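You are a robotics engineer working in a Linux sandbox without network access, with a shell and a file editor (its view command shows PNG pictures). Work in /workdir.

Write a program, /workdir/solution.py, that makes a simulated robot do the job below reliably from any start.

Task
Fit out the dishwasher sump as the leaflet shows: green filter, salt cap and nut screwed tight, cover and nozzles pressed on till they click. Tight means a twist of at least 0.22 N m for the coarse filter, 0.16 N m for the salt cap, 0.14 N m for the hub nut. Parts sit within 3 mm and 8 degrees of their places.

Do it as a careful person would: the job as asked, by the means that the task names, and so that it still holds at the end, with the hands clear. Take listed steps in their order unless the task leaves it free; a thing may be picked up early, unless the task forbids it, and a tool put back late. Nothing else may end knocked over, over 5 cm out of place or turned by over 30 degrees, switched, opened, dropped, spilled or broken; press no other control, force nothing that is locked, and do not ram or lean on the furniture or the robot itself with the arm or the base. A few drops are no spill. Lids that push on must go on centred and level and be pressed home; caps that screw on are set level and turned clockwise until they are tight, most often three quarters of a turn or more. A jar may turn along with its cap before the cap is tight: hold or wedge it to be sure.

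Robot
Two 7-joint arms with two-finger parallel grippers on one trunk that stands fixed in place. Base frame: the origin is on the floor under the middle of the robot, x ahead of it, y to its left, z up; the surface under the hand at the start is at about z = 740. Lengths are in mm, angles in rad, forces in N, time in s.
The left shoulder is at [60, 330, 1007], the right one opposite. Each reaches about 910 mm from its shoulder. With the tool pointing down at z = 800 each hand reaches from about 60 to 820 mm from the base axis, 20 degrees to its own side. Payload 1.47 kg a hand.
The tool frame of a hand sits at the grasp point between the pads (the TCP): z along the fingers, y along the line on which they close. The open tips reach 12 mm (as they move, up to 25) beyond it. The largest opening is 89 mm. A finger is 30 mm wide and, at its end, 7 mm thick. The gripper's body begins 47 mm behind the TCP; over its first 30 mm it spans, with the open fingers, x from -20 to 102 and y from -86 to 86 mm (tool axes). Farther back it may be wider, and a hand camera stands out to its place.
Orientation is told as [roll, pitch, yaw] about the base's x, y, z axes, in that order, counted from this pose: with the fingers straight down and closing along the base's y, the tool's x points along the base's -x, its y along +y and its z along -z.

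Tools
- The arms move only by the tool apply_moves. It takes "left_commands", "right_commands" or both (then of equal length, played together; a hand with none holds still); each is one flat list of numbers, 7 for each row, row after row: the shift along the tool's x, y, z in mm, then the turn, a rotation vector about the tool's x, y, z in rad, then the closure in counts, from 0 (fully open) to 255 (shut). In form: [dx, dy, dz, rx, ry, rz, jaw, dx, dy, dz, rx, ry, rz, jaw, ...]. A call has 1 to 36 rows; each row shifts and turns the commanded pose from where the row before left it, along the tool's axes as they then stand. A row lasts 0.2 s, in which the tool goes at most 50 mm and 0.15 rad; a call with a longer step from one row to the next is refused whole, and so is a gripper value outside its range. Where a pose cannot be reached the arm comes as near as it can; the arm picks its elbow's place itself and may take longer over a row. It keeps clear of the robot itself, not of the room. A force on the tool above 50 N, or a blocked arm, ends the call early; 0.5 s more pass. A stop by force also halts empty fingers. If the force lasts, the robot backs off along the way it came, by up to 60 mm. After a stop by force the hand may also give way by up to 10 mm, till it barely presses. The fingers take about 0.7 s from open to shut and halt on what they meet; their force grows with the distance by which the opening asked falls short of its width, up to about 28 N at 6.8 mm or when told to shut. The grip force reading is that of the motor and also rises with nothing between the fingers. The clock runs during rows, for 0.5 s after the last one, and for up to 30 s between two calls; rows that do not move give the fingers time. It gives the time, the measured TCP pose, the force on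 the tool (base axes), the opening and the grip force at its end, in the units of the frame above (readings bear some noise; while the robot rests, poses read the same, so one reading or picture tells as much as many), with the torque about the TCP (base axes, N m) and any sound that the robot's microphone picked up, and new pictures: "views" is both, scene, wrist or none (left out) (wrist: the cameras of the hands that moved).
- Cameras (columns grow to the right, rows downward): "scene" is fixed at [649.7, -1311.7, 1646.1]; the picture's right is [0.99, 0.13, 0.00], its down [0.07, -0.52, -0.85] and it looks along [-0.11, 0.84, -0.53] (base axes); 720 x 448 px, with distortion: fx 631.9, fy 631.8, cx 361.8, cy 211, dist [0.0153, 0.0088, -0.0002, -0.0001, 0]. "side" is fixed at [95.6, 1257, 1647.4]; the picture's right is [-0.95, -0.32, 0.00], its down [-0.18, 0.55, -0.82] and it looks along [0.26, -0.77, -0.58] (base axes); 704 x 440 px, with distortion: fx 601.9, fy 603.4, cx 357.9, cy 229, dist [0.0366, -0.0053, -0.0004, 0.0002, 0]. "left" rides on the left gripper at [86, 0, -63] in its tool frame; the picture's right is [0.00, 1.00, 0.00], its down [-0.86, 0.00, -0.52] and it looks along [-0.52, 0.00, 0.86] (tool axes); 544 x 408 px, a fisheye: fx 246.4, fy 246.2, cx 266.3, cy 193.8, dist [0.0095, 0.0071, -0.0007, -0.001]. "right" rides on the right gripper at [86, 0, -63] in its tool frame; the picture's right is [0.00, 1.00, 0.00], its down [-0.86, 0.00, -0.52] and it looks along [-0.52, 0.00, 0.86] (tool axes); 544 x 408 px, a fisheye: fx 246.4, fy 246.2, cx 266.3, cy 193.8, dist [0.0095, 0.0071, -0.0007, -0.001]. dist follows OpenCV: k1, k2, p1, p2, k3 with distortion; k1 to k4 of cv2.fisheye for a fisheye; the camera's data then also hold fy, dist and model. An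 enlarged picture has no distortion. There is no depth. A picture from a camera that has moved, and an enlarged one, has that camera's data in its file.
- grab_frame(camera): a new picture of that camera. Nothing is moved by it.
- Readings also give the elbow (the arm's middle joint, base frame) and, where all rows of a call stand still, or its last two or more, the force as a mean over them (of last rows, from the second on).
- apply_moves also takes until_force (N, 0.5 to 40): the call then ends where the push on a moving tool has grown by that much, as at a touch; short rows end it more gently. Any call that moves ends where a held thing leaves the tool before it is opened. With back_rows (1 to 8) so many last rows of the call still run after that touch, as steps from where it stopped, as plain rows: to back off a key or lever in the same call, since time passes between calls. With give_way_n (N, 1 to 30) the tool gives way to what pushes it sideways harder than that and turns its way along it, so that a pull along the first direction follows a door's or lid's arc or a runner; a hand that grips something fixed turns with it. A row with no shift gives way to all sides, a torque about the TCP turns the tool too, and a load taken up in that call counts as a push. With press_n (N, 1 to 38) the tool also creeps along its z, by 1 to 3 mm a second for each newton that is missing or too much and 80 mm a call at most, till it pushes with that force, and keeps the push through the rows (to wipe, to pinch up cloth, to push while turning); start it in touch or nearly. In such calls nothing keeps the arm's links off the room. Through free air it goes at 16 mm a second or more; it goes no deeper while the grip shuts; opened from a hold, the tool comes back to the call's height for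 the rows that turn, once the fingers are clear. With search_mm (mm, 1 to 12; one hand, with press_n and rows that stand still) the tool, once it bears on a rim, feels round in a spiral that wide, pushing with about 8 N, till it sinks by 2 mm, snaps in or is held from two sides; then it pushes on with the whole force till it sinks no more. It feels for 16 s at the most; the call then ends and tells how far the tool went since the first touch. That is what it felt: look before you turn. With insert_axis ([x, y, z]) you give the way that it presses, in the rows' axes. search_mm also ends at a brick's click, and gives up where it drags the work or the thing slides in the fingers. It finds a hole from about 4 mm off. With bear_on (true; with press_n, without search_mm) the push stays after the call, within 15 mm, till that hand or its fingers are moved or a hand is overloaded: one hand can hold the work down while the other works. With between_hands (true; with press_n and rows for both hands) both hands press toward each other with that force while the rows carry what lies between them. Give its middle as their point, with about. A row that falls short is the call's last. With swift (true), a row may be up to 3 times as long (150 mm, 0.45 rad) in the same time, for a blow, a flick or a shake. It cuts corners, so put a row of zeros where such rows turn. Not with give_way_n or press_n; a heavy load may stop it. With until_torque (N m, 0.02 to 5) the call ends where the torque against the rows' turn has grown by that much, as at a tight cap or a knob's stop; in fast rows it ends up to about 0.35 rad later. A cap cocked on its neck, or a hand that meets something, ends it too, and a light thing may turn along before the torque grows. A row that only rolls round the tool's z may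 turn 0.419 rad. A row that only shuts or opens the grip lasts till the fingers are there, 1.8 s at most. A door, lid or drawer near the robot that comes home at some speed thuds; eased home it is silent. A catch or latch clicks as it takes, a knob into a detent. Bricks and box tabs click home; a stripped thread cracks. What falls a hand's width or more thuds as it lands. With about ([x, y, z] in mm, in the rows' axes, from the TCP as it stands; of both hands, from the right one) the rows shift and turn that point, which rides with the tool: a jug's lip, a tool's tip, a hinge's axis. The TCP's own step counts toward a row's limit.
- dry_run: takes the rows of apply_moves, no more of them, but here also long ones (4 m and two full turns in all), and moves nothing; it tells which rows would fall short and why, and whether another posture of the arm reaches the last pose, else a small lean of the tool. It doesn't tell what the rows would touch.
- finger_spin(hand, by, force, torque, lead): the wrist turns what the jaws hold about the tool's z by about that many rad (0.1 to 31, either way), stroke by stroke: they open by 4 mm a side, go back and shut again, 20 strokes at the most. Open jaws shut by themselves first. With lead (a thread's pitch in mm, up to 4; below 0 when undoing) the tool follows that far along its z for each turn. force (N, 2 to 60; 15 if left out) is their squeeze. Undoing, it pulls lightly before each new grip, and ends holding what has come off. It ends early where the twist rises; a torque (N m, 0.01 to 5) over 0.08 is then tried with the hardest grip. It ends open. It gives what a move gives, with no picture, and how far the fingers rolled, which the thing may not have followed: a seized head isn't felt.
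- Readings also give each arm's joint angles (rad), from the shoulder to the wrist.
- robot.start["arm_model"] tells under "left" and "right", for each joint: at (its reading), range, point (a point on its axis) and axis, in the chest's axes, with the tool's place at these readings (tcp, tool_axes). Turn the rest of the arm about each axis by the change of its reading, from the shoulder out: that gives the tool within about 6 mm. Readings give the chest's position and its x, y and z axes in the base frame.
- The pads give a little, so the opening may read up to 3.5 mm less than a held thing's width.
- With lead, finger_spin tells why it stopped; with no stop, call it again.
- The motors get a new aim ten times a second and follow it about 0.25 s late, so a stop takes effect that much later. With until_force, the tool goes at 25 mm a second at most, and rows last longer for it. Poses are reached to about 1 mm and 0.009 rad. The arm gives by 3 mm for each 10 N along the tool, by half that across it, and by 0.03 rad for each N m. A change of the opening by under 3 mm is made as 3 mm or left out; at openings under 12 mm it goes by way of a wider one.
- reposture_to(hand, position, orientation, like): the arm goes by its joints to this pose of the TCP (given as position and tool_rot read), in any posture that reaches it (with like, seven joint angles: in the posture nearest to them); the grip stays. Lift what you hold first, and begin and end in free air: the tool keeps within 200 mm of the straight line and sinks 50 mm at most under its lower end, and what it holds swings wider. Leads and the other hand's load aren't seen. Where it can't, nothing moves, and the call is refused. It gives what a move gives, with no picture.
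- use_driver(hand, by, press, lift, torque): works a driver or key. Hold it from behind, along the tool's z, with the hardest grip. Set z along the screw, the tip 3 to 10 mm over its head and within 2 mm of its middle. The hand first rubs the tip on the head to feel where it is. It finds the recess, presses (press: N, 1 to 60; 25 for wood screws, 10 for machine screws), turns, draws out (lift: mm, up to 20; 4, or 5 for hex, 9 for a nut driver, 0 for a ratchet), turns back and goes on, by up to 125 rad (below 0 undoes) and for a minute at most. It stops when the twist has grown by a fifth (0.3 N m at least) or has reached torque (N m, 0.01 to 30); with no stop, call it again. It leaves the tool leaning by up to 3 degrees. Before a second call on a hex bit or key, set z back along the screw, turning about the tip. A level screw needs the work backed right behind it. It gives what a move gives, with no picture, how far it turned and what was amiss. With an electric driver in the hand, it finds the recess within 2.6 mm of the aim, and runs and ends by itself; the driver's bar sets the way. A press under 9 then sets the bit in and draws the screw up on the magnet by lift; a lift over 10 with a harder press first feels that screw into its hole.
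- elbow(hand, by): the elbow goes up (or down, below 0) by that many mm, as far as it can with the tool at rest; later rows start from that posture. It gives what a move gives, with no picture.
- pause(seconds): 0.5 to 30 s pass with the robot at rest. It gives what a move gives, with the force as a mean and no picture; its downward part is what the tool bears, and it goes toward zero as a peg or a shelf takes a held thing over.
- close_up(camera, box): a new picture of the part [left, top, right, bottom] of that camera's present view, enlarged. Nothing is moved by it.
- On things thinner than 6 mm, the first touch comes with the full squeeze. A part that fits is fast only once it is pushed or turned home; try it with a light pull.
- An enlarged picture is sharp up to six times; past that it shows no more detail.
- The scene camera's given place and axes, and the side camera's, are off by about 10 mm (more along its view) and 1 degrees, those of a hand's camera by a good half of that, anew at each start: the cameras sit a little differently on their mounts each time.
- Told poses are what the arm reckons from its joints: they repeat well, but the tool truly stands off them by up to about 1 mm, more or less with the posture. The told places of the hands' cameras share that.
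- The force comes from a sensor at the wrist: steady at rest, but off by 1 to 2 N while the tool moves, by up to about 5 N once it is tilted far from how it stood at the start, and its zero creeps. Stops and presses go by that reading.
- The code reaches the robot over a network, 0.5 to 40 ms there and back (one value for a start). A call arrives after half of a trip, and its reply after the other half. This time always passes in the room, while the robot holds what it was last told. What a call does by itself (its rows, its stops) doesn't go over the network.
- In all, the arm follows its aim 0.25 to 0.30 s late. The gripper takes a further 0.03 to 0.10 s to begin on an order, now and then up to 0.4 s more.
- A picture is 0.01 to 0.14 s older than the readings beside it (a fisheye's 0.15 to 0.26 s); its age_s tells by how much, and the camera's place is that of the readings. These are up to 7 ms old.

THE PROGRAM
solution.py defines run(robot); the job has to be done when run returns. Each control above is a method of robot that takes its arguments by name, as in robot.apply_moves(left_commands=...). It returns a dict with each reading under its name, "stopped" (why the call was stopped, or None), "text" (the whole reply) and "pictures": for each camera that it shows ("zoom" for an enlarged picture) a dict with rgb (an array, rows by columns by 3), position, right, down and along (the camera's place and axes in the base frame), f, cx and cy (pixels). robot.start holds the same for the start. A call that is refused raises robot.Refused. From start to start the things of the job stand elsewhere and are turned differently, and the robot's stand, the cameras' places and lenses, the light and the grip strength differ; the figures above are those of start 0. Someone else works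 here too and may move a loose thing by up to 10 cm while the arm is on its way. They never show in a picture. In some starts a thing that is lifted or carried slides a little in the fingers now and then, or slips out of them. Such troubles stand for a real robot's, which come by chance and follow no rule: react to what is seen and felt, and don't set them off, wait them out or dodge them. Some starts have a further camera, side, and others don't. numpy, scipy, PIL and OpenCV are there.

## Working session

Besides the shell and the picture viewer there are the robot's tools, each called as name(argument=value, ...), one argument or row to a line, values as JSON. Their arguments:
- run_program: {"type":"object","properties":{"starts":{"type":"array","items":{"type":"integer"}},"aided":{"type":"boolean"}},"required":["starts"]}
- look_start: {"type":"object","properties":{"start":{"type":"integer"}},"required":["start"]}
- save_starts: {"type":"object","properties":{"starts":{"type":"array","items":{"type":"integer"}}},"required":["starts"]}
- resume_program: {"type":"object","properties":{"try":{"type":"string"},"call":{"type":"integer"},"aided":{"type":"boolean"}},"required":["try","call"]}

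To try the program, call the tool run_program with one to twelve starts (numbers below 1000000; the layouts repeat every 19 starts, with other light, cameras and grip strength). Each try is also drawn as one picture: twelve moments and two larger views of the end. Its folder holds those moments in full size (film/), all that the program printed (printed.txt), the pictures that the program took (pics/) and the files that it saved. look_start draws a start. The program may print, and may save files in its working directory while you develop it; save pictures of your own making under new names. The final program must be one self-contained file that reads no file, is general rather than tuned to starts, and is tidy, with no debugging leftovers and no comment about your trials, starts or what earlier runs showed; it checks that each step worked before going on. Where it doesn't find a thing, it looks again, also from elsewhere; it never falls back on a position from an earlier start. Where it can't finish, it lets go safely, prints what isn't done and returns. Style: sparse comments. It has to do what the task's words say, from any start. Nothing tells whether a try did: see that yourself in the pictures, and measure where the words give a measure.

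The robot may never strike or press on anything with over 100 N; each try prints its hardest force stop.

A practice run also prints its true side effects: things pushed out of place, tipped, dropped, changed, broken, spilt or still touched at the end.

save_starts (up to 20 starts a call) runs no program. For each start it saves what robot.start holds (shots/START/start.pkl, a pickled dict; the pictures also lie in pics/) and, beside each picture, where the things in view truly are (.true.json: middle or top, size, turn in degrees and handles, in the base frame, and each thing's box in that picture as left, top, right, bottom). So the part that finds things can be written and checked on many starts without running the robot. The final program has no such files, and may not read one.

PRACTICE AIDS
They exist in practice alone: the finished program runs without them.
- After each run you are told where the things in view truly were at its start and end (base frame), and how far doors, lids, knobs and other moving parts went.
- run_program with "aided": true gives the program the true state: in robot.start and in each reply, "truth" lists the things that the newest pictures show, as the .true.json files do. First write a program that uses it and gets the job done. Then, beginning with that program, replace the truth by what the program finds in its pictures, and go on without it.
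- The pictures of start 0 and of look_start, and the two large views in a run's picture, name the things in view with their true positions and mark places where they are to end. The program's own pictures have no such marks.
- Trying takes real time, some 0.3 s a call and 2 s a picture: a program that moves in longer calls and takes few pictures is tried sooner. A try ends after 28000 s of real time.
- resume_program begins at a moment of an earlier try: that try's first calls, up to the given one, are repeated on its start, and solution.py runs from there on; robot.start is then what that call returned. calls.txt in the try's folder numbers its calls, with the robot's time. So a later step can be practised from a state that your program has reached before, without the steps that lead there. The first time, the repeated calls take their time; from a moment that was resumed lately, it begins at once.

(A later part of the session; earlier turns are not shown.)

```bash
cd /workdir && ls src dev keep && cat dev/config.json && wc -l src/*
```

```text
dev:
a_geom_old.py
cal.py
config.json
ed.py
fix0.pkl
fx.py
g_parts.py
g_sump.py
geo.py
hook.py
lay0.pkl
lay1.pkl
lay10.pkl
lay11.pkl
lay12.pkl
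lay13.pkl
lay14.pkl
lay15.pkl
lay16.pkl
lay17.pkl
lay18.pkl
lay2.pkl
lay3.pkl
lay4.pkl
lay5.pkl
lay6.pkl
lay7.pkl
lay8.pkl
lay9.pkl
lib0.py
lib1.py
mont.py
off.py
ov.py
rz.py
st.py
sum.sh
sv.py
svcal.pkl
tune.py
v1
x1.py
x2.py
x3.py
x30.py
x4.py
x5.py
x_lib.py
x_res.py

keep:
final_049.py
final_054.py

src:
a_geom.py
b_parts.py
c2_spot.py
c_vision.py
d_arm.py
e_plan.py
f_robot.py
g_job.py
{"steps":10,"upend":{"pump cover":[180],"salt cap":[180],"fine filter":[180],"hub nut":[180],"coarse filter":[85,145],"impeller":[90,140]}}
   223 src/a_geom.py
    98 src/b_parts.py
   128 src/c2_spot.py
   160 src/c_vision.py
   324 src/d_arm.py
   167 src/e_plan.py
   252 src/f_robot.py
   605 src/g_job.py
  1957 total
```

```bash
cd /workdir && cat src/g_job.py
```

```text
# ---------------------------------------------------------------- the job

# where round its place a part is tried, in turn
NUDGES = [0 * Z] + [r * heading(k * TAU / 6 + r) for r in (1.2, 2.4) for k in range(6)]

# how far a carried part, or a nozzle, is likely to have moved along and about the tool's axes
HELD = {False: ((0.3, 0.1, 2), (0.01, 0.05, 0.01)), True: ((1, 0.1, 0.3), (0.01, 0.03, 0.01))}


class Job(Cell):
    def seats(self, part, count):
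        """The poses in which a part can be set on its place."""
        kind, sump = part.kind, self.the(SUMP)
        if kind in NOZZLES:
            arm = self.the(SPRAY_ARM)
            used = [thing.place.p[0] for thing in self.things if thing.base is arm]
            free = [x for x in NOZZLES[kind] if all(abs(x - other) > 10 for other in used)]
            frame = arm.pose if arm.base else sump.pose @ Pose(SPRAY_ARM.seat)
            sockets = [frame(x * X + kind.seat) for x in free[:2] if abs(x) == abs(free[0])]
            return [pose for socket in sockets for pose in turns_of(kind, Pose(socket), count)]
        pitch, turns = kind.thread[:2] if kind.thread else (0, 0)
        return turns_of(kind, (sump.pose @ Pose(kind.seat) + pitch * turns * Z).spun(TAU * turns), count)

    def setting(self, hand, terrain, part, hold, count=24):
        """The best stance in which the hand sets a part on its place, of so many turns of the part."""
        stances = []
        for seat in self.seats(part, count):
            lead = STANDOFF * Z - 65 * unit((seat @ hold.tool).axis * [1, 1, 0]) if part.kind in NOZZLES else STANDOFF * Z
            stances.append(hold.on(seat, lead=lead))
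        return self.choose(hand, terrain, stances)

    def settings(self, terrain, part):
        """(hold, stance at the seat) for the holds with which either hand can fit the part, cheapest first."""
        found = [(hold, self.setting(hand, terrain, part, hold))
                 for hand in self.hands for hold in upright_holds(part.kind, (0, 0.2, -0.2))]
        found = sorted((each for each in found if each[1]), key=lambda each: each[1].cost)
        return [each for each in found if each[1].slack > 0.2] or found

    def grasp(self, terrain, kind, pose, settings):
        """The best grasp from which a part at this pose goes straight to its place, or None."""
        if angle(pose.axis, Z) > 0.7 and kind not in NOZZLES:
            return None
        best, lead = None, 20 * (Z if lies(pose) else pose.axis)
        for hold, setting in settings:
            stances = [hold.on(each, setting.cost - hold.cost, lead) for each in turns_of(kind, pose)]
            best = self.choose(setting.hand, terrain, stances, best.cost if best else np.inf) or best
        return best

    def clearings(self, terrain, kind, shoulders, near):
        """Flat, free points of the table and the boards that these shoulders reach with ease, the best first."""
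        plain, inland, found = terrain.plain[::CELL, ::CELL], ndimage.binary_erosion(self.table, iterations=15), []
        for floor in (TABLE, TABLE + BOARD):
            room = CELL * ndimage.distance_transform_edt(inland & (np.abs(plain - floor) < 1.5)) - min(kind.shape.radius, 50)
            for cell in 10 * np.argwhere(room[::10, ::10] > 10):
                point = np.array([*(CORNER + CELL * cell), floor])
                strain = sum(max(0, abs(norm((point - shoulder)[:2]) - 460) - 140) for shoulder in shoulders)
                strain += max(0, 250 - norm((point - self.the(SUMP).pose([*TOWER, 0]))[:2]))
                found.append((strain / 25 - min(room[tuple(cell)], 55) / 12 + norm(point - near) / 400, point))
        points = []
        for _, point in sorted(found, key=lambda each: each[0]):
            if all(norm(point - other) > 45 for other in points):
                points.append(point)
            if len(points) == 8:
                break
        return points

    def releases(self, hand, terrain, kind, hold, points):
        """The stances in which the hand can put a held part down at these points, cheapest first."""
        stances, lands = [], landing(kind, hold)
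        for (rank, point), yaw in itertools.product(enumerate(points), np.arange(12) * TAU / 12) if lands else ():
            pose = Pose(point, turn(yaw * Z)) @ lands[1]
            under = pose(kind.shape.points)
            if terrain.height(under, 5).max() < point[2] + 2 and terrain.height(under).min() > point[2] - 2:
                stances.append(hold.on(pose + 1.0 * Z, lands[0] + 0.4 * rank, STANDOFF * Z))
        self.rate(hand, terrain, stances)
        return sorted((stance for stance in stances if stance.cost < np.inf), key=lambda stance: stance.cost)

    def detour(self, part, settings):
        """A grasp and a release that leave the part where, and the way up, it can be taken for fitting; or None."""
        kind, pose, terrain = part.kind, part.pose, self.terrain(part)
        if part.tilt < 0.7 and kind not in NOZZLES:
            holds = upright_holds(kind, (0, 0.2, -0.2, 0.4, -0.4, 0.6, -0.6))
            stances = [hold.on(each, 0, 20 * pose.axis) for hold in holds for each in turns_of(kind, pose)]
        else:
            holds = lying_holds(kind, part.tilt if lies(pose) else np.pi * (part.tilt > 1)) if kind.waist else []
            skews = (0, 0.3, -0.3, 0.6, -0.6, 0.9, -0.9)[:7 if kind in NOZZLES else 3]
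            stances = [hold.on(each.turned(turn(skew * Z), each(kind.waist[1] * Z)), 5 * abs(skew), 20 * Z)
                       for hold, each, skew in itertools.product(holds, turns_of(kind, pose, 4), skews) if abs(skew) < hold.gape / 13]
        stances = [stance for stance in stances if stance.crowding(terrain) < np.inf]
        landings = {hold: landing(kind, hold) for hold in {stance.hold for stance in stances}}
        options = []
        for hand in self.hands:
            left = [stance for stance in stances if landings[stance.hold]]
            for _ in range(3):
                grasp = self.choose(hand, terrain, [stance.dearer(landings[stance.hold][0]) for stance in left])
                if grasp:
                    options.append(grasp)
                    left = [stance for stance in left if norm(turn_of(stance.hold.tool.R @ grasp.hold.tool.R.T)) > 0.1]
        for grasp in sorted(options, key=lambda stance: stance.cost):
            shoulders = [grasp.hand.shoulder] + [setting.hand.shoulder for _, setting in settings[:1]]
            points = self.clearings(terrain, kind, shoulders, part.centre)
            for release in self.releases(grasp.hand, terrain, kind, grasp.hold, points)[:10]:
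                tilt = min(kind.tilts, key=lambda tilt: abs(tilt - angle(release.part.axis, Z)))
                floor = float(terrain.height(release.part.p))
                rest = resting(kind.shape, tilt, bearing(release.part.axis), *release.part(kind.shape.centre)[:2], floor)
                rest = rest.spun(release.part.yaw - rest.yaw) if tilt == 0 else rest
                if not settings or tilt != kind.tilts[0] or self.grasp(terrain, kind, rest, settings):
                    return grasp, release

    def pick(self, part, grasp):
        hand, kind = grasp.hand, part.kind
        hand.set_jaws(grasp.width + grasp.gape)
        self.travel(hand, grasp.tool + (grasp.lead + 20 * Z), grasp.joints)
        if hand.play(line(hand.aim, grasp.tool + grasp.lead, 5) + line(grasp.tool + grasp.lead, grasp.tool, 4), until_force=6):
            raise Setback(f"the fingers met something beside the {kind.name}")
        hand.rest()
        view = self.look(hand, part.centre, min(kind.shape.radius + 8, 90), part)
        pose, agreement = fit(kind.shape, part.pose, [view], (2,) + FINE, doubt((2, 2, 0.2), (0.005, 0.005, 0.03)))
        if len(view.edges(kind.shape, part.pose)[0]) < 30:
            pose = part.pose
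        elif agreement < SEEN:
            raise Setback(f"the {kind.name} is no longer where it was")
        error = (grasp.tool.p + pose(kind.shape.centre) - part.centre - hand.pose.p) * [1, 1, 0]
        if norm(error) > 0.8:
            hand.move(hand.aim + error)
        hand.set_jaws(0)
        if abs(hand.width - grasp.width) > min(0.5 * grasp.width, 6):
            raise Setback(f"the fingers did not close on the {kind.name}")
        hand.load, hand.hold = part, Stance(pose.inv() @ hand.pose, hand.width, grasp.gape, leeway=1.5)
        part.put(pose)
        hand.go(hand.aim + grasp.lead, hand.aim + (grasp.lead + 15 * Z), pace=10)

    def check_grip(self, hand, shift, twist):
        """Measures how the load sits in the fingers, given how far it may have moved along the tool's axes.

        True if it has slid much further than that.
        """
        kind, hold = hand.load.kind, hand.hold
        hand.rest()
        view = self.look(hand, hand.carried(kind.shape.centre), min(kind.shape.radius + 8, 90), hand.load)
        guess = view.tool @ hold.tool.inv()
        pose, agreement = fit(kind.shape, guess, [view], (2,) + FINE, doubt(shift, twist, view.tool.R))
        if agreement < max(SEEN, 0.8 * hold.agreement):
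            pads = view.tool([0, 0, reach(hand.width) - 6])
            guesses = [guess.turned(turn(a * view.tool.R[:, 1]), pads) + -drop * Z for a in (0, -0.2, 0.2) for drop in (0, 3, 6, 10)]
            pose, agreement = max([(pose, agreement + 0.05)] + [
                fit(kind.shape, each, [view], (3, 2) + FINE, doubt((3, 0.3, 3), (0.02, 0.2, 0.02), view.tool.R)) for each in guesses],
                key=lambda each: each[1])
        if agreement < SEEN + 0.05:
            raise Setback(f"the {kind.name} has moved in the fingers")
        hold.tool, hold.agreement = pose.inv() @ view.tool, agreement
        return norm(pose.p - guess.p) > 3 or angle(pose.axis, guess.axis) > 0.07

    def let_go(self, hand, base=None):
        part, pose = hand.load, hand.carried
        hand.load = None
        part.put(pose, base)
        hand.set_jaws(hand.hold.width + hand.hold.gape)
        hand.go(hand.aim + 30 * Z, pace=10)

    def put_down(self, hand, release):
        self.travel(hand, release.tool + release.lead, release.joints)
        hand.tare()
        hand.move(release.tool + -2.5 * Z, 3, until_force=4)
        hand.ease_off()
        self.let_go(hand)

    def unload(self, hand):
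        part, terrain = hand.load, self.terrain(hand.load)
        points = self.clearings(terrain, part.kind, [hand.shoulder], hand.aim.p)
        releases = self.releases(hand, terrain, part.kind, hand.hold, points)
        if not releases:
            raise Setback(f"no place was found to put the {part.kind.name} down")
        self.put_down(hand, releases[0])

    def shift(self, part, settings=()):
        """Moves a loose part to a free place. False if no way to do that is found."""
        plan = self.detour(part, settings)
        if plan:
            self.pick(part, plan[0])
            self.put_down(plan[0].hand, plan[1])
        return bool(plan)

    def bring_out(self, part):
        """Moves a part into the open if it would be hemmed in once the parts before it are on the sump."""
        kind, sump = part.kind, self.the(SUMP)
        earlier = [Thing(each, sump.pose @ Pose(each.seat)) for each in STEPS[:STEPS.index(kind)] if each not in NOZZLES]
        settings, later = self.settings(self.terrain(part), part), self.terrain(part, besides=earlier)
        grasp = self.grasp(later, kind, part.pose, settings)
        if (not grasp or grasp.crowding(later)) and self.study(self.nearest(part.centre), part):
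            self.shift(part, settings)

    def drag(self, part):
        """Draws a part into the open with the shut fingertips pressed on its top. False if they can't get there."""
        terrain, points = self.terrain(part), part.pose(part.kind.shape.points)
        floor, tops = points[:, 2].min(), points[points[:, 2] > points[:, 2].max() - 0.6]
        tops += 3 * unit(tops.mean(0) - tops)
        ground = Terrain(self.others(part), TABLE * ndimage.binary_erosion(self.table, iterations=10).repeat(CELL, 0).repeat(CELL, 1))

        def hemmed(way):
            passed = ground.height(points + np.linspace(0.2, 1, 5)[:, None, None] * way) - floor
            if ((passed > 3) & (passed < DECK - 10)).any() or np.median(passed, axis=1).min() < -10:
                return np.inf
            beside = sum(np.clip(terrain.height(points + way, margin) - floor, 0, DECK).mean() for margin in (5, 15, 50))
            return beside + norm(way) * (1 + np.clip(passed, 0, DECK).mean()) / 8

        tips = [(0, 0), (0, 12), (0, -12)] + [(lean, -PAD * np.sign(lean)) for lean in (0.3, -0.3, 0.6, -0.6)]
        touches = [Stance(pinch(0, top, tool_down(yaw, lean), offset, 0), 0, 0, 2 * abs(lean) + abs(offset) / 20)
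                   for top in tops[::len(tops) // 12 + 1] for yaw in np.arange(16) * TAU / 16 for lean, offset in tips]
        touches = [touch for touch in touches if touch.crowding(terrain) < np.inf]
        ways = [r * heading(k * TAU / 16) for r in (12, 20, 30, 45, 65, 90) for k in range(16)]
        ways = sorted((way for way in ways if hemmed(way) < hemmed(0 * Z)),
                      key=lambda way: hemmed(way) + 20 * self.daring * self.dice.random())
        for way, hand in itertools.product(ways[:20], self.hands):
            stance = self.choose(hand, terrain, [Stance(touch.tool, 0, 0, touch.cost, way) for touch in touches])
            if stance:
                break
        else:
            return False
        hand.set_jaws(0)
        self.travel(hand, stance.tool + STANDOFF * Z, stance.joints)
        hand.go(stance.tool + 5 * Z, pace=10)
        hand.tare()
        hand.sink(stance.tool.p[2], 3)
        steps = int(norm(way) / 4)
        for _ in range(steps):
            if norm(hand.felt[:2]) < 10 and hand.pose.p[2] > stance.tool.p[2] - 3:
                hand.bear(4, way / steps, 0)
        part.put(part.pose + (hand.pose.p - stance.tool.p) * [1, 1, 0])
        hand.go(hand.aim + STANDOFF * Z, pace=10)
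        return True

    def dislodge(self, part, settings):
        """Shifts a part, if need be with the spray arm turned aside; or shifts a part that hems it in; or drags it out."""
        arm = self.the(SPRAY_ARM)
        if self.shift(part, settings):
            return
        if arm.base and norm((part.centre - arm.pose.p)[:2]) < 280:
            self.turn_arm(bearing(arm.base.pose.local(part.centre) - SPRAY_ARM.seat) + np.pi / 2, 0.2)
            if self.shift(part, settings):
                return
        gaps = {thing: np.linalg.norm(thing.pose(thing.kind.shape.points) - part.centre, axis=1).min() - part.kind.shape.radius
                for thing in self.others(part) if thing.kind in STEPS and not thing.base}
        for thing in sorted(gaps, key=gaps.get):
            if gaps[thing] < 70 and self.study(self.nearest(thing.centre), thing) and self.shift(thing):
                return
        if not self.drag(part):
            raise Setback(f"no way was found to take the {part.kind.name}")
< truncated lines 251-314 >
...f"the {part.kind.name} can't be fitted with this grip")

    def insert(self, hand):
        """Lowers the load onto its place on the sump, feeling round it if need be, and lets go."""
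        part, kind, sump = hand.load, hand.load.kind, self.the(SUMP)
        entry = kind.entry - (kind.thread[0] * kind.thread[1] if kind.thread else 0)
        seat = sump.pose.inv() @ self.bring(hand, entry - 8)
        self.sight_sump(hand, sump.pose(seat.p))
        goal, clicks = sump.pose @ seat @ hand.hold.tool, hand.clicks
        hand.go(goal + (entry + 8) * Z, pace=10)
        hand.tare()
        for nudge in NUDGES[:1 if kind.clicks else None]:
            hand.move(goal + (nudge + (entry + 4) * Z), 10)
            hand.sink(goal.p[2], 21 if kind.clicks else 5)
            hand.ease_off()
            if hand.pose.p[2] - goal.p[2] < (8.5 if kind.clicks else np.clip(entry - 3, 3.5, 6)):
                break
        else:
            raise Setback(f"the {kind.name} did not go onto its place")
        part.fast = kind.clicks and hand.clicks > clicks
        self.let_go(hand, sump)
        part.put(sump.pose @ seat, sump)

    def plug(self, hand):
        """Slides the held nozzle into its socket, which gives way if it is met head on, and presses it in."""
        part, arm = hand.load, self.the(SPRAY_ARM)
        planned = self.bring(hand, 0)
        seat = Pose(arm.pose.local(planned.p), turn((planned.yaw - arm.pose.yaw) * Z))
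        views = [self.look(hand, arm.pose(seat([0, 0, 9])), 50, arm)]
        self.sight_arm(views, 0.2)
        upright = turn((arm.pose @ seat).yaw * Z)
        hand.go(Pose(arm.pose(seat.p), upright) @ hand.hold.tool + STANDOFF * Z, pace=20)
        hand.rest()
        views.append(self.look(hand, arm.pose(seat([0, 0, 9])), 28, arm))
        socket, agreement = fit(SOCKET, arm.pose @ seat, views, (2,) + FINE, doubt((3, 3, 0.7), 0.001))
        if agreement < SEEN:
            raise Setback("the socket was not seen")
        goal, outward = Pose(socket.p, upright) @ hand.hold.tool, unit((socket.p - arm.pose.p) * [1, 1, 0])
        hand.go(goal + (18 * Z - 4 * outward), pace=10)
        hand.tare()
        hand.sink(goal.p[2] + 9, 2.5, 12)
        touch, clicks = hand.pose.p[2], hand.clicks
        for _ in range(5):
            if -hand.felt @ outward < 3 or touch - hand.pose.p[2] < 1:
                hand.bear(4.5, 1.4 * outward, 0)
        hand.sink(touch - 9, 8)
        if touch - hand.pose.p[2] < 2.5:
            raise Setback(f"the {part.kind.name} did not find its socket")
        if hand.clicks == clicks:
            hand.sink(touch - 9, 18, 7)
        hand.ease_off()
        part.fast = hand.clicks > clicks
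        arm.put(arm.pose.spun(wrap(bearing(hand.carried.p - arm.pose.p) - bearing(outward))), arm.base)
        self.let_go(hand, arm)
        part.put(arm.pose @ seat, arm)

    def inspect(self, part, play):
        """Makes sure that a part sits level on its place, at most `play` above it. If not, it counts as loose again."""
        kind, base, radius, views = part.kind, part.base, part.kind.shape.radius, []
        hand = min(self.hands, key=lambda hand: norm(hand.aim.p - part.centre))
        for _ in range(2):
            seen = [unit(part.centre - view.camera.p) for view in views]
            self.go_see(hand, part.centre, 145 + 1.1 * radius, lambda tool, ray: sum(unlike(ray, other) for other in seen), part)
            if kind in NOZZLES:
                self.sight_arm([self.look(hand, part.centre, 60, base, part)], 0.3)
            else:
                self.sight_sump(hand, part.centre)
            if part.fast and kind.clicks:
                return
            views.append(self.look(hand, part.centre, radius + 20, part))
            seat = base.pose @ Pose([*part.place.p[:2], kind.seat[2]], part.place.R)
            spins = np.arange(0, TAU / kind.folds, 0.3) if kind is IMPELLER else [0]
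            pose, agreement = max((fit(kind.shape, seat.spun(a) + rise * Z, views, (2,) + FINE, doubt((0.6, 0.6, 3), (0.05, 0.05, 0.2)))
                                   for a in spins for rise in np.arange(0, play, 3)), key=lambda each: each[1])
            off = seat.local(pose.p)
            if agreement > SEEN and norm(off[:2]) < 2.2 and -3 < off[2] < play and angle(pose.axis, seat.axis) < 0.08:
                part.put(seat.spun(pose.yaw - seat.yaw) + max(off[2], 0) * Z, base)
                return
        part.put(part.pose, base if part.fast else None)
        raise Setback(f"the {kind.name} does not sit on its place")

    def either(self, terrain, holds, *poses):
        """The best stance in which either hand takes a thing at the first of these poses, and can go on to the last."""
        options = []
        for hand in self.hands:
            first, last = ([hold.on(pose, lead=STANDOFF * Z) for hold in holds] for pose in (poses[0], poses[-1]))
            self.rate(hand, terrain, first + last)
            options += [(a.cost + b.cost, a) for a, b in zip(first, last)
                        if a.cost + b.cost < np.inf and hand.chain.slack(hand.chain.near([b.tool], a.joints))[0] > 0.1]
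        if not options:
            raise Setback("neither hand reaches the work")
        return min(options, key=lambda each: each[0])[1]

    def press_home(self, part):
        """Pushes a part that sits on its place down with the shut fingers till it clicks."""
        holds = [Stance(pinch(0, part.kind.height * Z, tool_down(yaw), 0, 0), 0) for yaw in np.arange(12) * TAU / 12]
        stance = self.either(self.terrain(part), holds, Pose(part.pose.p))
        hand = stance.hand
        hand.set_jaws(0)
        self.travel(hand, stance.tool + stance.lead, stance.joints)
        hand.go(stance.tool + 8 * Z, pace=10)
        hand.tare()
        clicks = hand.clicks
        hand.sink(stance.tool.p[2], 33, 24)
        hand.ease_off()
        part.fast = hand.clicks > clicks
        hand.go(stance.tool + stance.lead, pace=10)

    def screw(self, part):
        """Turns a cap that sits on its thread clockwise, stroke by stroke, till it is tight."""
        kind, sump = part.kind, self.the(SUMP)
        pitch, turns, needed, given = kind.thread
        hold, terrain = upright_holds(kind, [0])[0], self.terrain(part)
        hold.gape, hold.cost = 52 if kind.folds else 12, 0
        strokes = []
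        for hand in self.hands:
            stances = [hold.on(part.pose.spun(-a), lead=STANDOFF * Z) for a in np.arange(48) * TAU / 48]
            free = [stance.crowding(terrain) < np.inf for stance in stances]
            self.rate(hand, terrain, stances)
            for k, stance in enumerate(stances):
                if stance.cost < np.inf:
                    run = next((n for n in range(48) if not free[(k + n) % 48]), 48) - 1
                    room = 2.85 - hand.chain.sense * stance.joints[6]
                    strokes.append((min(run * TAU / 48, room, 5.0), stance))
        if not strokes:
            raise Setback(f"the {kind.name} is out of reach")
        sweep, stance = max(strokes, key=lambda each: each[0] - 0.5 * each[1].cost)
        hand = stance.hand
        hand.set_jaws(hold.width + hold.gape)
        self.travel(hand, stance.tool + stance.lead, stance.joints)
        hand.rest()
        self.sight_sump(hand, part.pose.p)
        first = stance.part.yaw

        def grip_at(a):
            return Pose(part.pose.p, turn((first - a) * Z)) @ hold.tool

        if hand.move(grip_at(0), 4, until_force=6):
            raise Setback(f"the fingers met the {kind.name}")
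        turned = skip = done = 0.0
        for _ in range(int(TAU * (turns + 1) / min(sweep, 1.8)) + 3):
            now, skip = skip + done, (first - part.pose.yaw + 0.02) % np.pi - 0.02 if kind.folds else 0
            hand.go(*(grip_at(a) for a in np.linspace(now, skip, int(abs(now - skip) / 0.13) + 2)[1:]))
            hand.set_jaws(0)
            if abs(hand.width - hold.width + 1) > 3:
                raise Setback(f"the fingers did not close on the {kind.name}")
            bare, done, stopped = hand.twist, 0.0, None
            while not stopped and done < sweep - skip - 0.02:
                ahead = TAU * turns - 0.5 - turned - done
                by = min(sweep - skip - done, ahead if ahead > 0.05 else 1.0)
                before = hand.pose
                steps = np.linspace(0, by, int(by / (0.14 if ahead > 0.05 else 0.04)) + 2)[1:]
                stopped = hand.play([hand.aim.spun(a) + -pitch * a / TAU * Z for a in steps], until_torque=0.6 * needed)
                done += (turn_of(before.R.T @ hand.pose.R)[2]) % TAU if stopped else by
            for _ in range(18 if stopped else 0):
                if hand.twist - bare > given:
                    break
                hand.play([hand.aim.spun(a) for a in np.array([1, 2, 3]) * (0.008 if kind.folds else 0.011)])
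            strain = hand.twist
            hand.set_jaws(hold.width + hold.gape)
            turned += done
            drop = min(pitch * done / TAU, max(0, part.place.p[2] - kind.seat[2]))
            part.put(part.pose.spun(-done) + -drop * Z, sump)
            if stopped and strain - hand.twist > 1.25 * needed:
                print(f"The {kind.name} is tight at {strain - hand.twist:.2f} N m.")
                part.fast = True
                hand.go(hand.aim + 30 * Z, pace=10)
                return
        raise Setback(f"the {kind.name} did not get tight")

    def regain(self):
        """Finds the sump anew, and the spray arm on it."""
        sump, arm = self.the(SUMP), self.the(SPRAY_ARM)
        views = self.circle(self.nearest(sump.centre), sump.centre, 190, 320, sump, arm)
        pose, agreement = fit(SUMP.shape, sump.pose, views, (6, 4, 3, 2) + FINE[:-2], doubt((10, 10, 0.4), (0.001, 0.001, 0.1)))
        if agreement < SEEN:
            pose = self.find_fixture(self.survey(), SUMP)
        sump.put(Pose(pose.p, turn(pose.yaw * Z)))
        if arm.base:
            self.sight_arm(views, np.pi / 2)

    def turn_arm(self, goal, limit):
        """Turns the spray arm on its hub till it lies at this angle to the sump."""
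        arm, sump = self.the(SPRAY_ARM), self.the(SUMP)
        holds = [Stance(pinch(width, np.array([x, 0, 4]), tool_down(yaw), 0, 0), width, 14, (115 - abs(x)) / 40)
                 for x, width in ((115, 30.7), (-115, 30.7), (75, 36.7), (-75, 36.7)) for yaw in (0, np.pi)]
        for _ in range(7):
            self.regain()
            error = np.clip(wrap(sump.pose.yaw + goal - arm.pose.yaw, np.pi), -0.7, 0.7)
            if abs(error) < limit:
                return
            terrain = self.terrain(arm, *(thing for thing in self.things if thing.base is arm))
            level = Pose(arm.pose.p, turn(arm.pose.yaw * Z))
            grasp = self.either(terrain, holds, level, level.spun(error))
            hand = grasp.hand
            hand.set_jaws(grasp.width + grasp.gape)
            self.travel(hand, grasp.tool + grasp.lead, grasp.joints)
            if hand.move(grasp.tool, 4, until_force=5):
                raise Setback("the fingers met the spray arm")
            hand.set_jaws(0)
            hand.play([grasp.tool.turned(turn(a * Z), level.p) for a in np.linspace(0, error, int(abs(error) / 0.03) + 2)[1:]])
            hand.set_jaws(grasp.width + grasp.gape)
            hand.go(hand.aim + STANDOFF * Z, pace=10)
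            arm.put(arm.pose.spun(error), sump)
        raise Setback("the spray arm would not stay as it was turned")

    def fit_part(self, part):
        kind = part.kind
        if not part.base:
            (self.plug if kind in NOZZLES else self.insert)(self.take(part))
        if (kind.thread or kind.clicks) and not part.fast:
            self.inspect(part, 12 if kind.thread else 9)
            (self.screw if kind.thread else self.press_home)(part)
        self.inspect(part, 2.7)

    def withdraw(self):
        """Gets the hands off the work and empty."""
        for hand in self.hands:
            if hand.load and hand.load.lost:
                hand.load.place, hand.load = Pose([*hand.carried.p[:2], TABLE]), None
            if hand.aim.p[2] < TABLE + 200:
                if not hand.load and hand.jaw == 255 and hand.width > 1:
                    hand.set_jaws(hand.width + 10)
                hand.move(hand.aim + 40 * Z, 10)
            if hand.load:
                self.unload(hand)

    def persist(self, step, *arguments, attempts=8):
        for attempt in range(attempts):
            try:
                self.daring = 0.5 * attempt
                if self.upset:
                    self.withdraw()
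                if self.upset and self.unknown == TABLE:
                    self.regain()
                self.upset = False
                return step(*arguments)
            except Setback as setback:
                trouble, self.upset = setback, True
                print(f"Setback: {setback}.")
        raise trouble

    def retire(self):
        self.withdraw()
        for hand in self.hands:
            self.park(hand)

    def get_bearings(self):
        self.things, self.unknown = [], FURNITURE
        for hand in self.hands:
            self.park(hand)
        atlas = self.survey()
        self.table = atlas.table()
        rear = atlas.xs > atlas.xs[self.table.any(1).argmax()] + 380
        furnished = rear[:, None] & ~ndimage.binary_dilation(self.table, iterations=8)
        self.room = np.where(furnished, FURNITURE, TABLE).repeat(CELL, 0).repeat(CELL, 1)
        for kind in FIXTURES[:2]:
            self.things.append(Thing(kind, self.find_fixture(atlas, kind)))
        self.unknown = TABLE + 75
        for hand in self.hands:
            self.calibrate(hand)
        atlas = Atlas(atlas.views)
        for kind in FIXTURES[2:]:
            self.things.append(Thing(kind, self.find_fixture(atlas, kind)))
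        self.find_parts(atlas)
        self.unknown = TABLE

    def do(self, kind):
        sump = self.the(SUMP)
        loose = [thing for thing in self.things if thing.kind in STEPS and not thing.base]
        for part in loose if kind in (STEPS[0], SPRAY_ARM) else ():
            beside = np.abs(sump.pose.local(part.centre)[:2]) - [149, 90]
            if part.kind is not kind and not part.lost and norm(np.maximum(beside, 0)) < 100:
                with contextlib.suppress(Setback):
                    self.persist(self.bring_out, part, attempts=2)
        self.persist(self.fit_part, min(loose, key=lambda part: (part.kind is not kind, part.lost, norm(part.centre - sump.centre))))


def run(robot):
    job, left = Job(robot), list(STEPS)
    try:
        job.persist(job.get_bearings, attempts=3)
        while left:
            job.do(left[0])
            left.pop(0)
        job.persist(job.turn_arm, 0, 0.012)
    except Setback as setback:
        print(f"Gave up: {setback}. Not done: {', '.join(kind.name for kind in left) or 'lining up the spray arm'}.")
    try:
        job.persist(job.retire, attempts=3)
    except Setback:
        print("The hands could not be drawn back.")
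```

```bash
cd /workdir && sed -n 248,318p src/g_job.py; cat src/b_parts.py
```

```text
                return
        if not self.drag(part):
            raise Setback(f"no way was found to take the {part.kind.name}")

    def present(self, nozzle):
        """Turns the spray arm if that makes the nozzle's socket much easier to reach."""
        arm, costs = self.the(SPRAY_ARM), {}
        now = arm.place
        for by in (0, 0.3, -0.3, 0.6, -0.6, 0.9, -0.9, 1.2, -1.2):
            arm.place = now.spun(by)
            settings = self.settings(self.terrain(nozzle), nozzle)
            costs[by] = settings[0][1].cost + abs(by) + 2 * bool(by) if settings else np.inf
            if costs[0] < 3:
                break
        arm.place, by = now, min(costs, key=costs.get)
        if by:
            self.turn_arm(now.yaw + by, 0.1)

    def take(self, part):
        """Gets the part into a hand that can fit it, by way of a free place if need be."""
        for _ in range(5):
            if part.kind in NOZZLES:
                self.present(part)
            if part.lost or not self.study(self.nearest(part.centre), part):
                self.search(part)
            terrain = self.terrain(part)
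            settings = self.settings(terrain, part)
            if not settings:
                raise Setback(f"the place of the {part.kind.name} is out of reach")
            grasp = self.grasp(terrain, part.kind, part.pose, settings)
            if grasp:
                self.pick(part, grasp)
                self.check_grip(grasp.hand, (0.05, 0.7, 2) if lies(part.pose) else (1, 1, 0.3), 0.05)
                return grasp.hand
            self.dislodge(part, settings)
        raise Setback(f"the {part.kind.name} would not stay as it was put")

    def sight_sump(self, hand, point):
        sump = self.the(SUMP)
        view = self.look(hand, (point + sump.pose([0, 0, DECK])) / 2, 115, sump)
        pose, agreement = fit(SUMP.shape, sump.pose, [view], (2.5, 2) + FINE[:-2], doubt((3, 3, 0.4), (0.001, 0.001, 0.03)))
        if agreement < SEEN:
            raise Setback("the sump is no longer where it was")
        sump.put(Pose(pose.p, turn(pose.yaw * Z)))

    def sight_arm(self, views, span):
        """Finds how the spray arm has turned, within `span`, and tipped on its hub."""
        arm, sump = self.the(SPRAY_ARM), self.the(SUMP)
        level = Pose(sump.pose(SPRAY_ARM.seat), turn(arm.pose.yaw * Z))
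        fits = [fit(SPRAY_ARM.shape, level.spun(a), views, (3, 2) + FINE[:-2], doubt(0.5, (0.01, 0.01, 0.1)))
                for a in np.linspace(-span, span, 2 * int(span / 0.06) + 1)]
        pose, agreement = max(fits, key=lambda each: each[1])
        if agreement < SEEN:
            raise Setback("the spray arm was not seen")
        arm.put(pose, sump)

    def bring(self, hand, over):
        """Carries the load to this height over its place and measures the grip there. Gives its seat."""
        part = hand.load
        for _ in range(3):
            setting = self.setting(hand, self.terrain(part), part, hand.hold, 72)
            if not setting:
                break
            self.travel(hand, setting.tool + setting.lead + over * Z, setting.joints)
            if not self.check_grip(hand, *HELD[part.kind in NOZZLES]):
                return setting.part
        raise Setback(f"the {part.kind.name} can't be fitted with this grip")

    def insert(self, hand):
        """Lowers the load onto its place on the sump, feeling round it if need be, and lets go."""
        part, kind, sump = hand.load, hand.load.kind, self.the(SUMP)


# ---------------------------------------------------------------- the things, in mm from each one's underside

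TABLE, FURNITURE, BOARD, DECK = 740.0, 1060.0, 8.0, 60.0
WELL, DRAIN, PUMP, NECK, TOWER = (-55, -25), (92, -55), (36, -55), (82, 42), (0, 48)
SOCKETS = {"teal": (-55, 55, -95, 95), "orange": (-135, 135)}


class Kind:
    """What a thing looks like, and for a part how it is held and where it goes.

    folds: its symmetry about z (0 if round). tilts: the leans at which it comes to rest, the usual one first.
    grip: (width, height of the fingertips). waist: (width, height) where it can be pinched when it lies.
    seat: (x, y, z) on what bears it. entry: the height over its seat at which the two meet.
    thread: (pitch, turns, the twist that it needs, the twist that it is given).
    """

    def __init__(self, name, colour, shape, folds=0, tilts=(0,), grip=None, waist=None, seat=None, entry=0,
                 thread=None, clicks=False):
        self.name, self.colour, self.shape, self.folds, self.tilts = name, colour, shape, folds, np.radians(tilts)
        self.grip, self.waist, self.seat, self.entry, self.thread, self.clicks = grip, waist, seat, entry, thread, clicks
        self.height = shape.corners[-1, 2]


def rounded(a, b, r):
    return [(sx * (a - r) + r * np.cos(t), sy * (b - r) + r * np.sin(t))
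            for k, (sx, sy) in enumerate([(1, 1), (-1, 1), (-1, -1), (1, -1)])
            for t in np.linspace(k, k + 1, 5) * np.pi / 2]


def peg(r, height, bevel, at=(0, 0, 0)):
    return Turned([(0, 0), (r, 0), (r, height - bevel), (r - bevel, height), (0, height)], at)


def cap(bore, depth, outside):
    return Turned([(0, depth), (bore, depth), (bore, 0), *outside, (0, outside[-1][1])])


def tube(inner, outer, height, at):
    return Turned([(inner, 0), (outer, 0), (outer, height), (inner, height)], at)


SUMP = Kind("sump", "grey", folds=1, shape=Shape(
    [Slab(rounded(124.6, 89.8, 20), DECK - 10, DECK, posts=False),
     tube(17.5, 20, 8, (*PUMP, DECK)), peg(2.5, 13, 0.7, (*PUMP, DECK)), tube(20.7, 24.2, 15, (*NECK, DECK)),
     Turned([(0, 0), (20, 0), (16, 40), (9, 40), (9, 69.5), (7.5, 71), (0, 71)], (*TOWER, DECK)),
     peg(3, 8, 1.2, (-107, -62, DECK)), peg(3, 8, 1.2, (-3, 12, DECK))],
    [(*WELL, DECK, 28.1), (*DRAIN, DECK, 10.3)], step=3, bulk=[block((36, -100), (22, 34), 0, 45)]))
LEAFLET = Kind("leaflet", "print", folds=1, shape=Shape(
    [block((50, 0), (100, 412), 0, 1)], step=6,
    bulk=[block((d + 6, 0), (12, 470), 0, min(272, 1.62 * d + 22)) for d in range(0, 200, 12)]))
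RAIL_BOARD = Kind("board with rails", "wood", folds=1, shape=Shape(
    [block((0, 0), (320, 260), 0, BOARD)] + [block((100, y), (80, 8), BOARD, 15) for y in (70, -10)], step=5))
COLLAR_BOARD = Kind("board with collars", "wood", folds=1, shape=Shape(
    [block((0, 0), (320, 260), 0, BOARD)] + [tube(6, 10, 9, (x, y, BOARD)) for x in (-75, -125) for y in (5, 50, 95)],
    step=5, bulk=[peg(14, 7, 0.5, (10, 5, BOARD))]))

VALVE = Kind("check valve", "red", Shape([Turned([(0, 0), (8.6, 0), (10, 1.4), (10, 10), (13, 10), (13, 12), (6.5, 15),
                                                  (6.5, 26.5), (5, 28), (0, 28)])], step=1.5),
             tilts=(0, 114, 71, 180), grip=(13, 16), waist=(26, 11), seat=(*DRAIN, 50), entry=10)
IMPELLER = Kind("impeller", "grey", Shape([Turned([(2.8, 0), (16, 0), (16, 2), (6, 2), (6, 19.4), (5.4, 20), (2.8, 20)])]
                                          + [block((10.25, 0), (10.5, 2), 2, 12, k * TAU / 6) for k in range(6)], step=1.5),
                folds=6, tilts=(0, 90, 140), grip=(12, 13), waist=(32, 6), seat=(*PUMP, DECK), entry=13)
COVER = Kind("pump cover", "grey", Shape([cap(20.3, 22, [(23.4, 0), (23.4, 22.4), (22.4, 25)])]),
             tilts=(0, 90, 180), grip=(47, 11), waist=(47, 12), seat=(*PUMP, 60.5), entry=20, clicks=True)
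SALT_CAP = Kind("salt cap", "blue", Shape([cap(24.2, 15, [(28.5, 0), (28.5, 16.5), (27, 18)])]),
                tilts=(0, 90, 180), grip=(57, 6), waist=(57, 9), seat=(*NECK, DECK), entry=15, thread=(4, 1.5, 0.16, 0.25))
PLATE = Kind("sieve plate", "grey", Shape([block((0, 0), (120, 92), 0, 1.8), block((44, 0), (3.4, 35.5), 1.8, 18),
                                           block((-44, 0), (3.4, 35.5), 1.8, 18)],
                                          [(0, 0, 1.8, 28.2), (52, 37, 1.8, 3.8), (-52, -37, 1.8, 3.8)], step=3),
             folds=2, grip=(4, 5), seat=(*WELL, DECK), entry=8)
FINE_FILTER = Kind("fine filter", "grey", Shape([Turned([(24.4, 0), (25.8, 0), (27, 1.5), (27, 49.2), (31, 49.2), (31, 51.3),
                                                         (27.5, 51.3), (27.5, 60), (24.4, 60)])], step=2.5),
                   tilts=(0, 85, 180), grip=(55, 52), waist=(54, 29), seat=(*WELL, 13), entry=49)
COARSE_FILTER = Kind("coarse filter", "green", Shape([Turned([(0, 0), (21.6, 0), (23.6, 3.8), (23.6, 40.4), (27.5, 40.4),
                                                              (27.5, 43.7), (20, 43.7), (20, 3), (0, 3)]),
                                                      block((0, 0), (48.4, 8), 43.7, 60)], step=2.5),
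                     folds=2, tilts=(0, 85, 145), grip=(8, 46), waist=(47, 22), seat=(*WELL, 34), entry=39,
                     thread=(4, 0.77, 0.22, 0.42))
RING = Kind("bearing ring", "yellow", Shape([Turned([(9.4, 0), (15.5, 0), (16, 0.5), (16, 4.5), (15.5, 5), (9.4, 5)])],
                                            step=1.5), grip=(32, 0.5), seat=(*TOWER, 100), entry=31)
SPRAY_ARM = Kind("spray arm", "grey", Shape([Slab([(149, -11.5), (149, 11.5), (15, 22), (-15, 22), (-149, 11.5),
                                                   (-149, -11.5), (-15, -22), (15, -22)], 0, 16, posts=False)],
                                            [(0, 0, 16, 9.35)] + [(x, 0, 16, 5.2) for x in sum(SOCKETS.values(), ())], step=3),
                 folds=2, grip=(45, 2.5), seat=(*TOWER, 105), entry=26)
NUT = Kind("hub nut", "grey", Shape([cap(9.3, 13, [(13.4, 0), (15, 1.6), (15, 13), (13.9, 16)])], step=1.5),
           tilts=(0, 90, 180), grip=(30, 4.5), waist=(30, 8), seat=(*TOWER, 121), entry=10, thread=(2, 4.5, 0.14, 0.24))
TEAL, ORANGE = (Kind(f"{colour} nozzle", colour, Shape([Turned([(0, 0), (3.8, 0), (5, 1.2), (5, 9), (9, 9), (9, 18), (6, 22),
                                                                (0, 22)])], step=1.2),
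                     tilts=(90, 64, 0, 180), waist=(18, 13.5), seat=(0, 0, 7), entry=9, clicks=True) for colour in SOCKETS)

SOCKET = Shape([], [(0, 0, 9, 5.2)])

FIXTURES = [SUMP, LEAFLET, COLLAR_BOARD, RAIL_BOARD]
HOLLOW = [COVER, SALT_CAP, FINE_FILTER, NUT]
NOZZLES = {TEAL: SOCKETS["teal"], ORANGE: SOCKETS["orange"]}
STEPS = [VALVE, IMPELLER, COVER, SALT_CAP, PLATE, FINE_FILTER, COARSE_FILTER, RING, SPRAY_ARM, NUT] + 4 * [TEAL] + 2 * [ORANGE]
```

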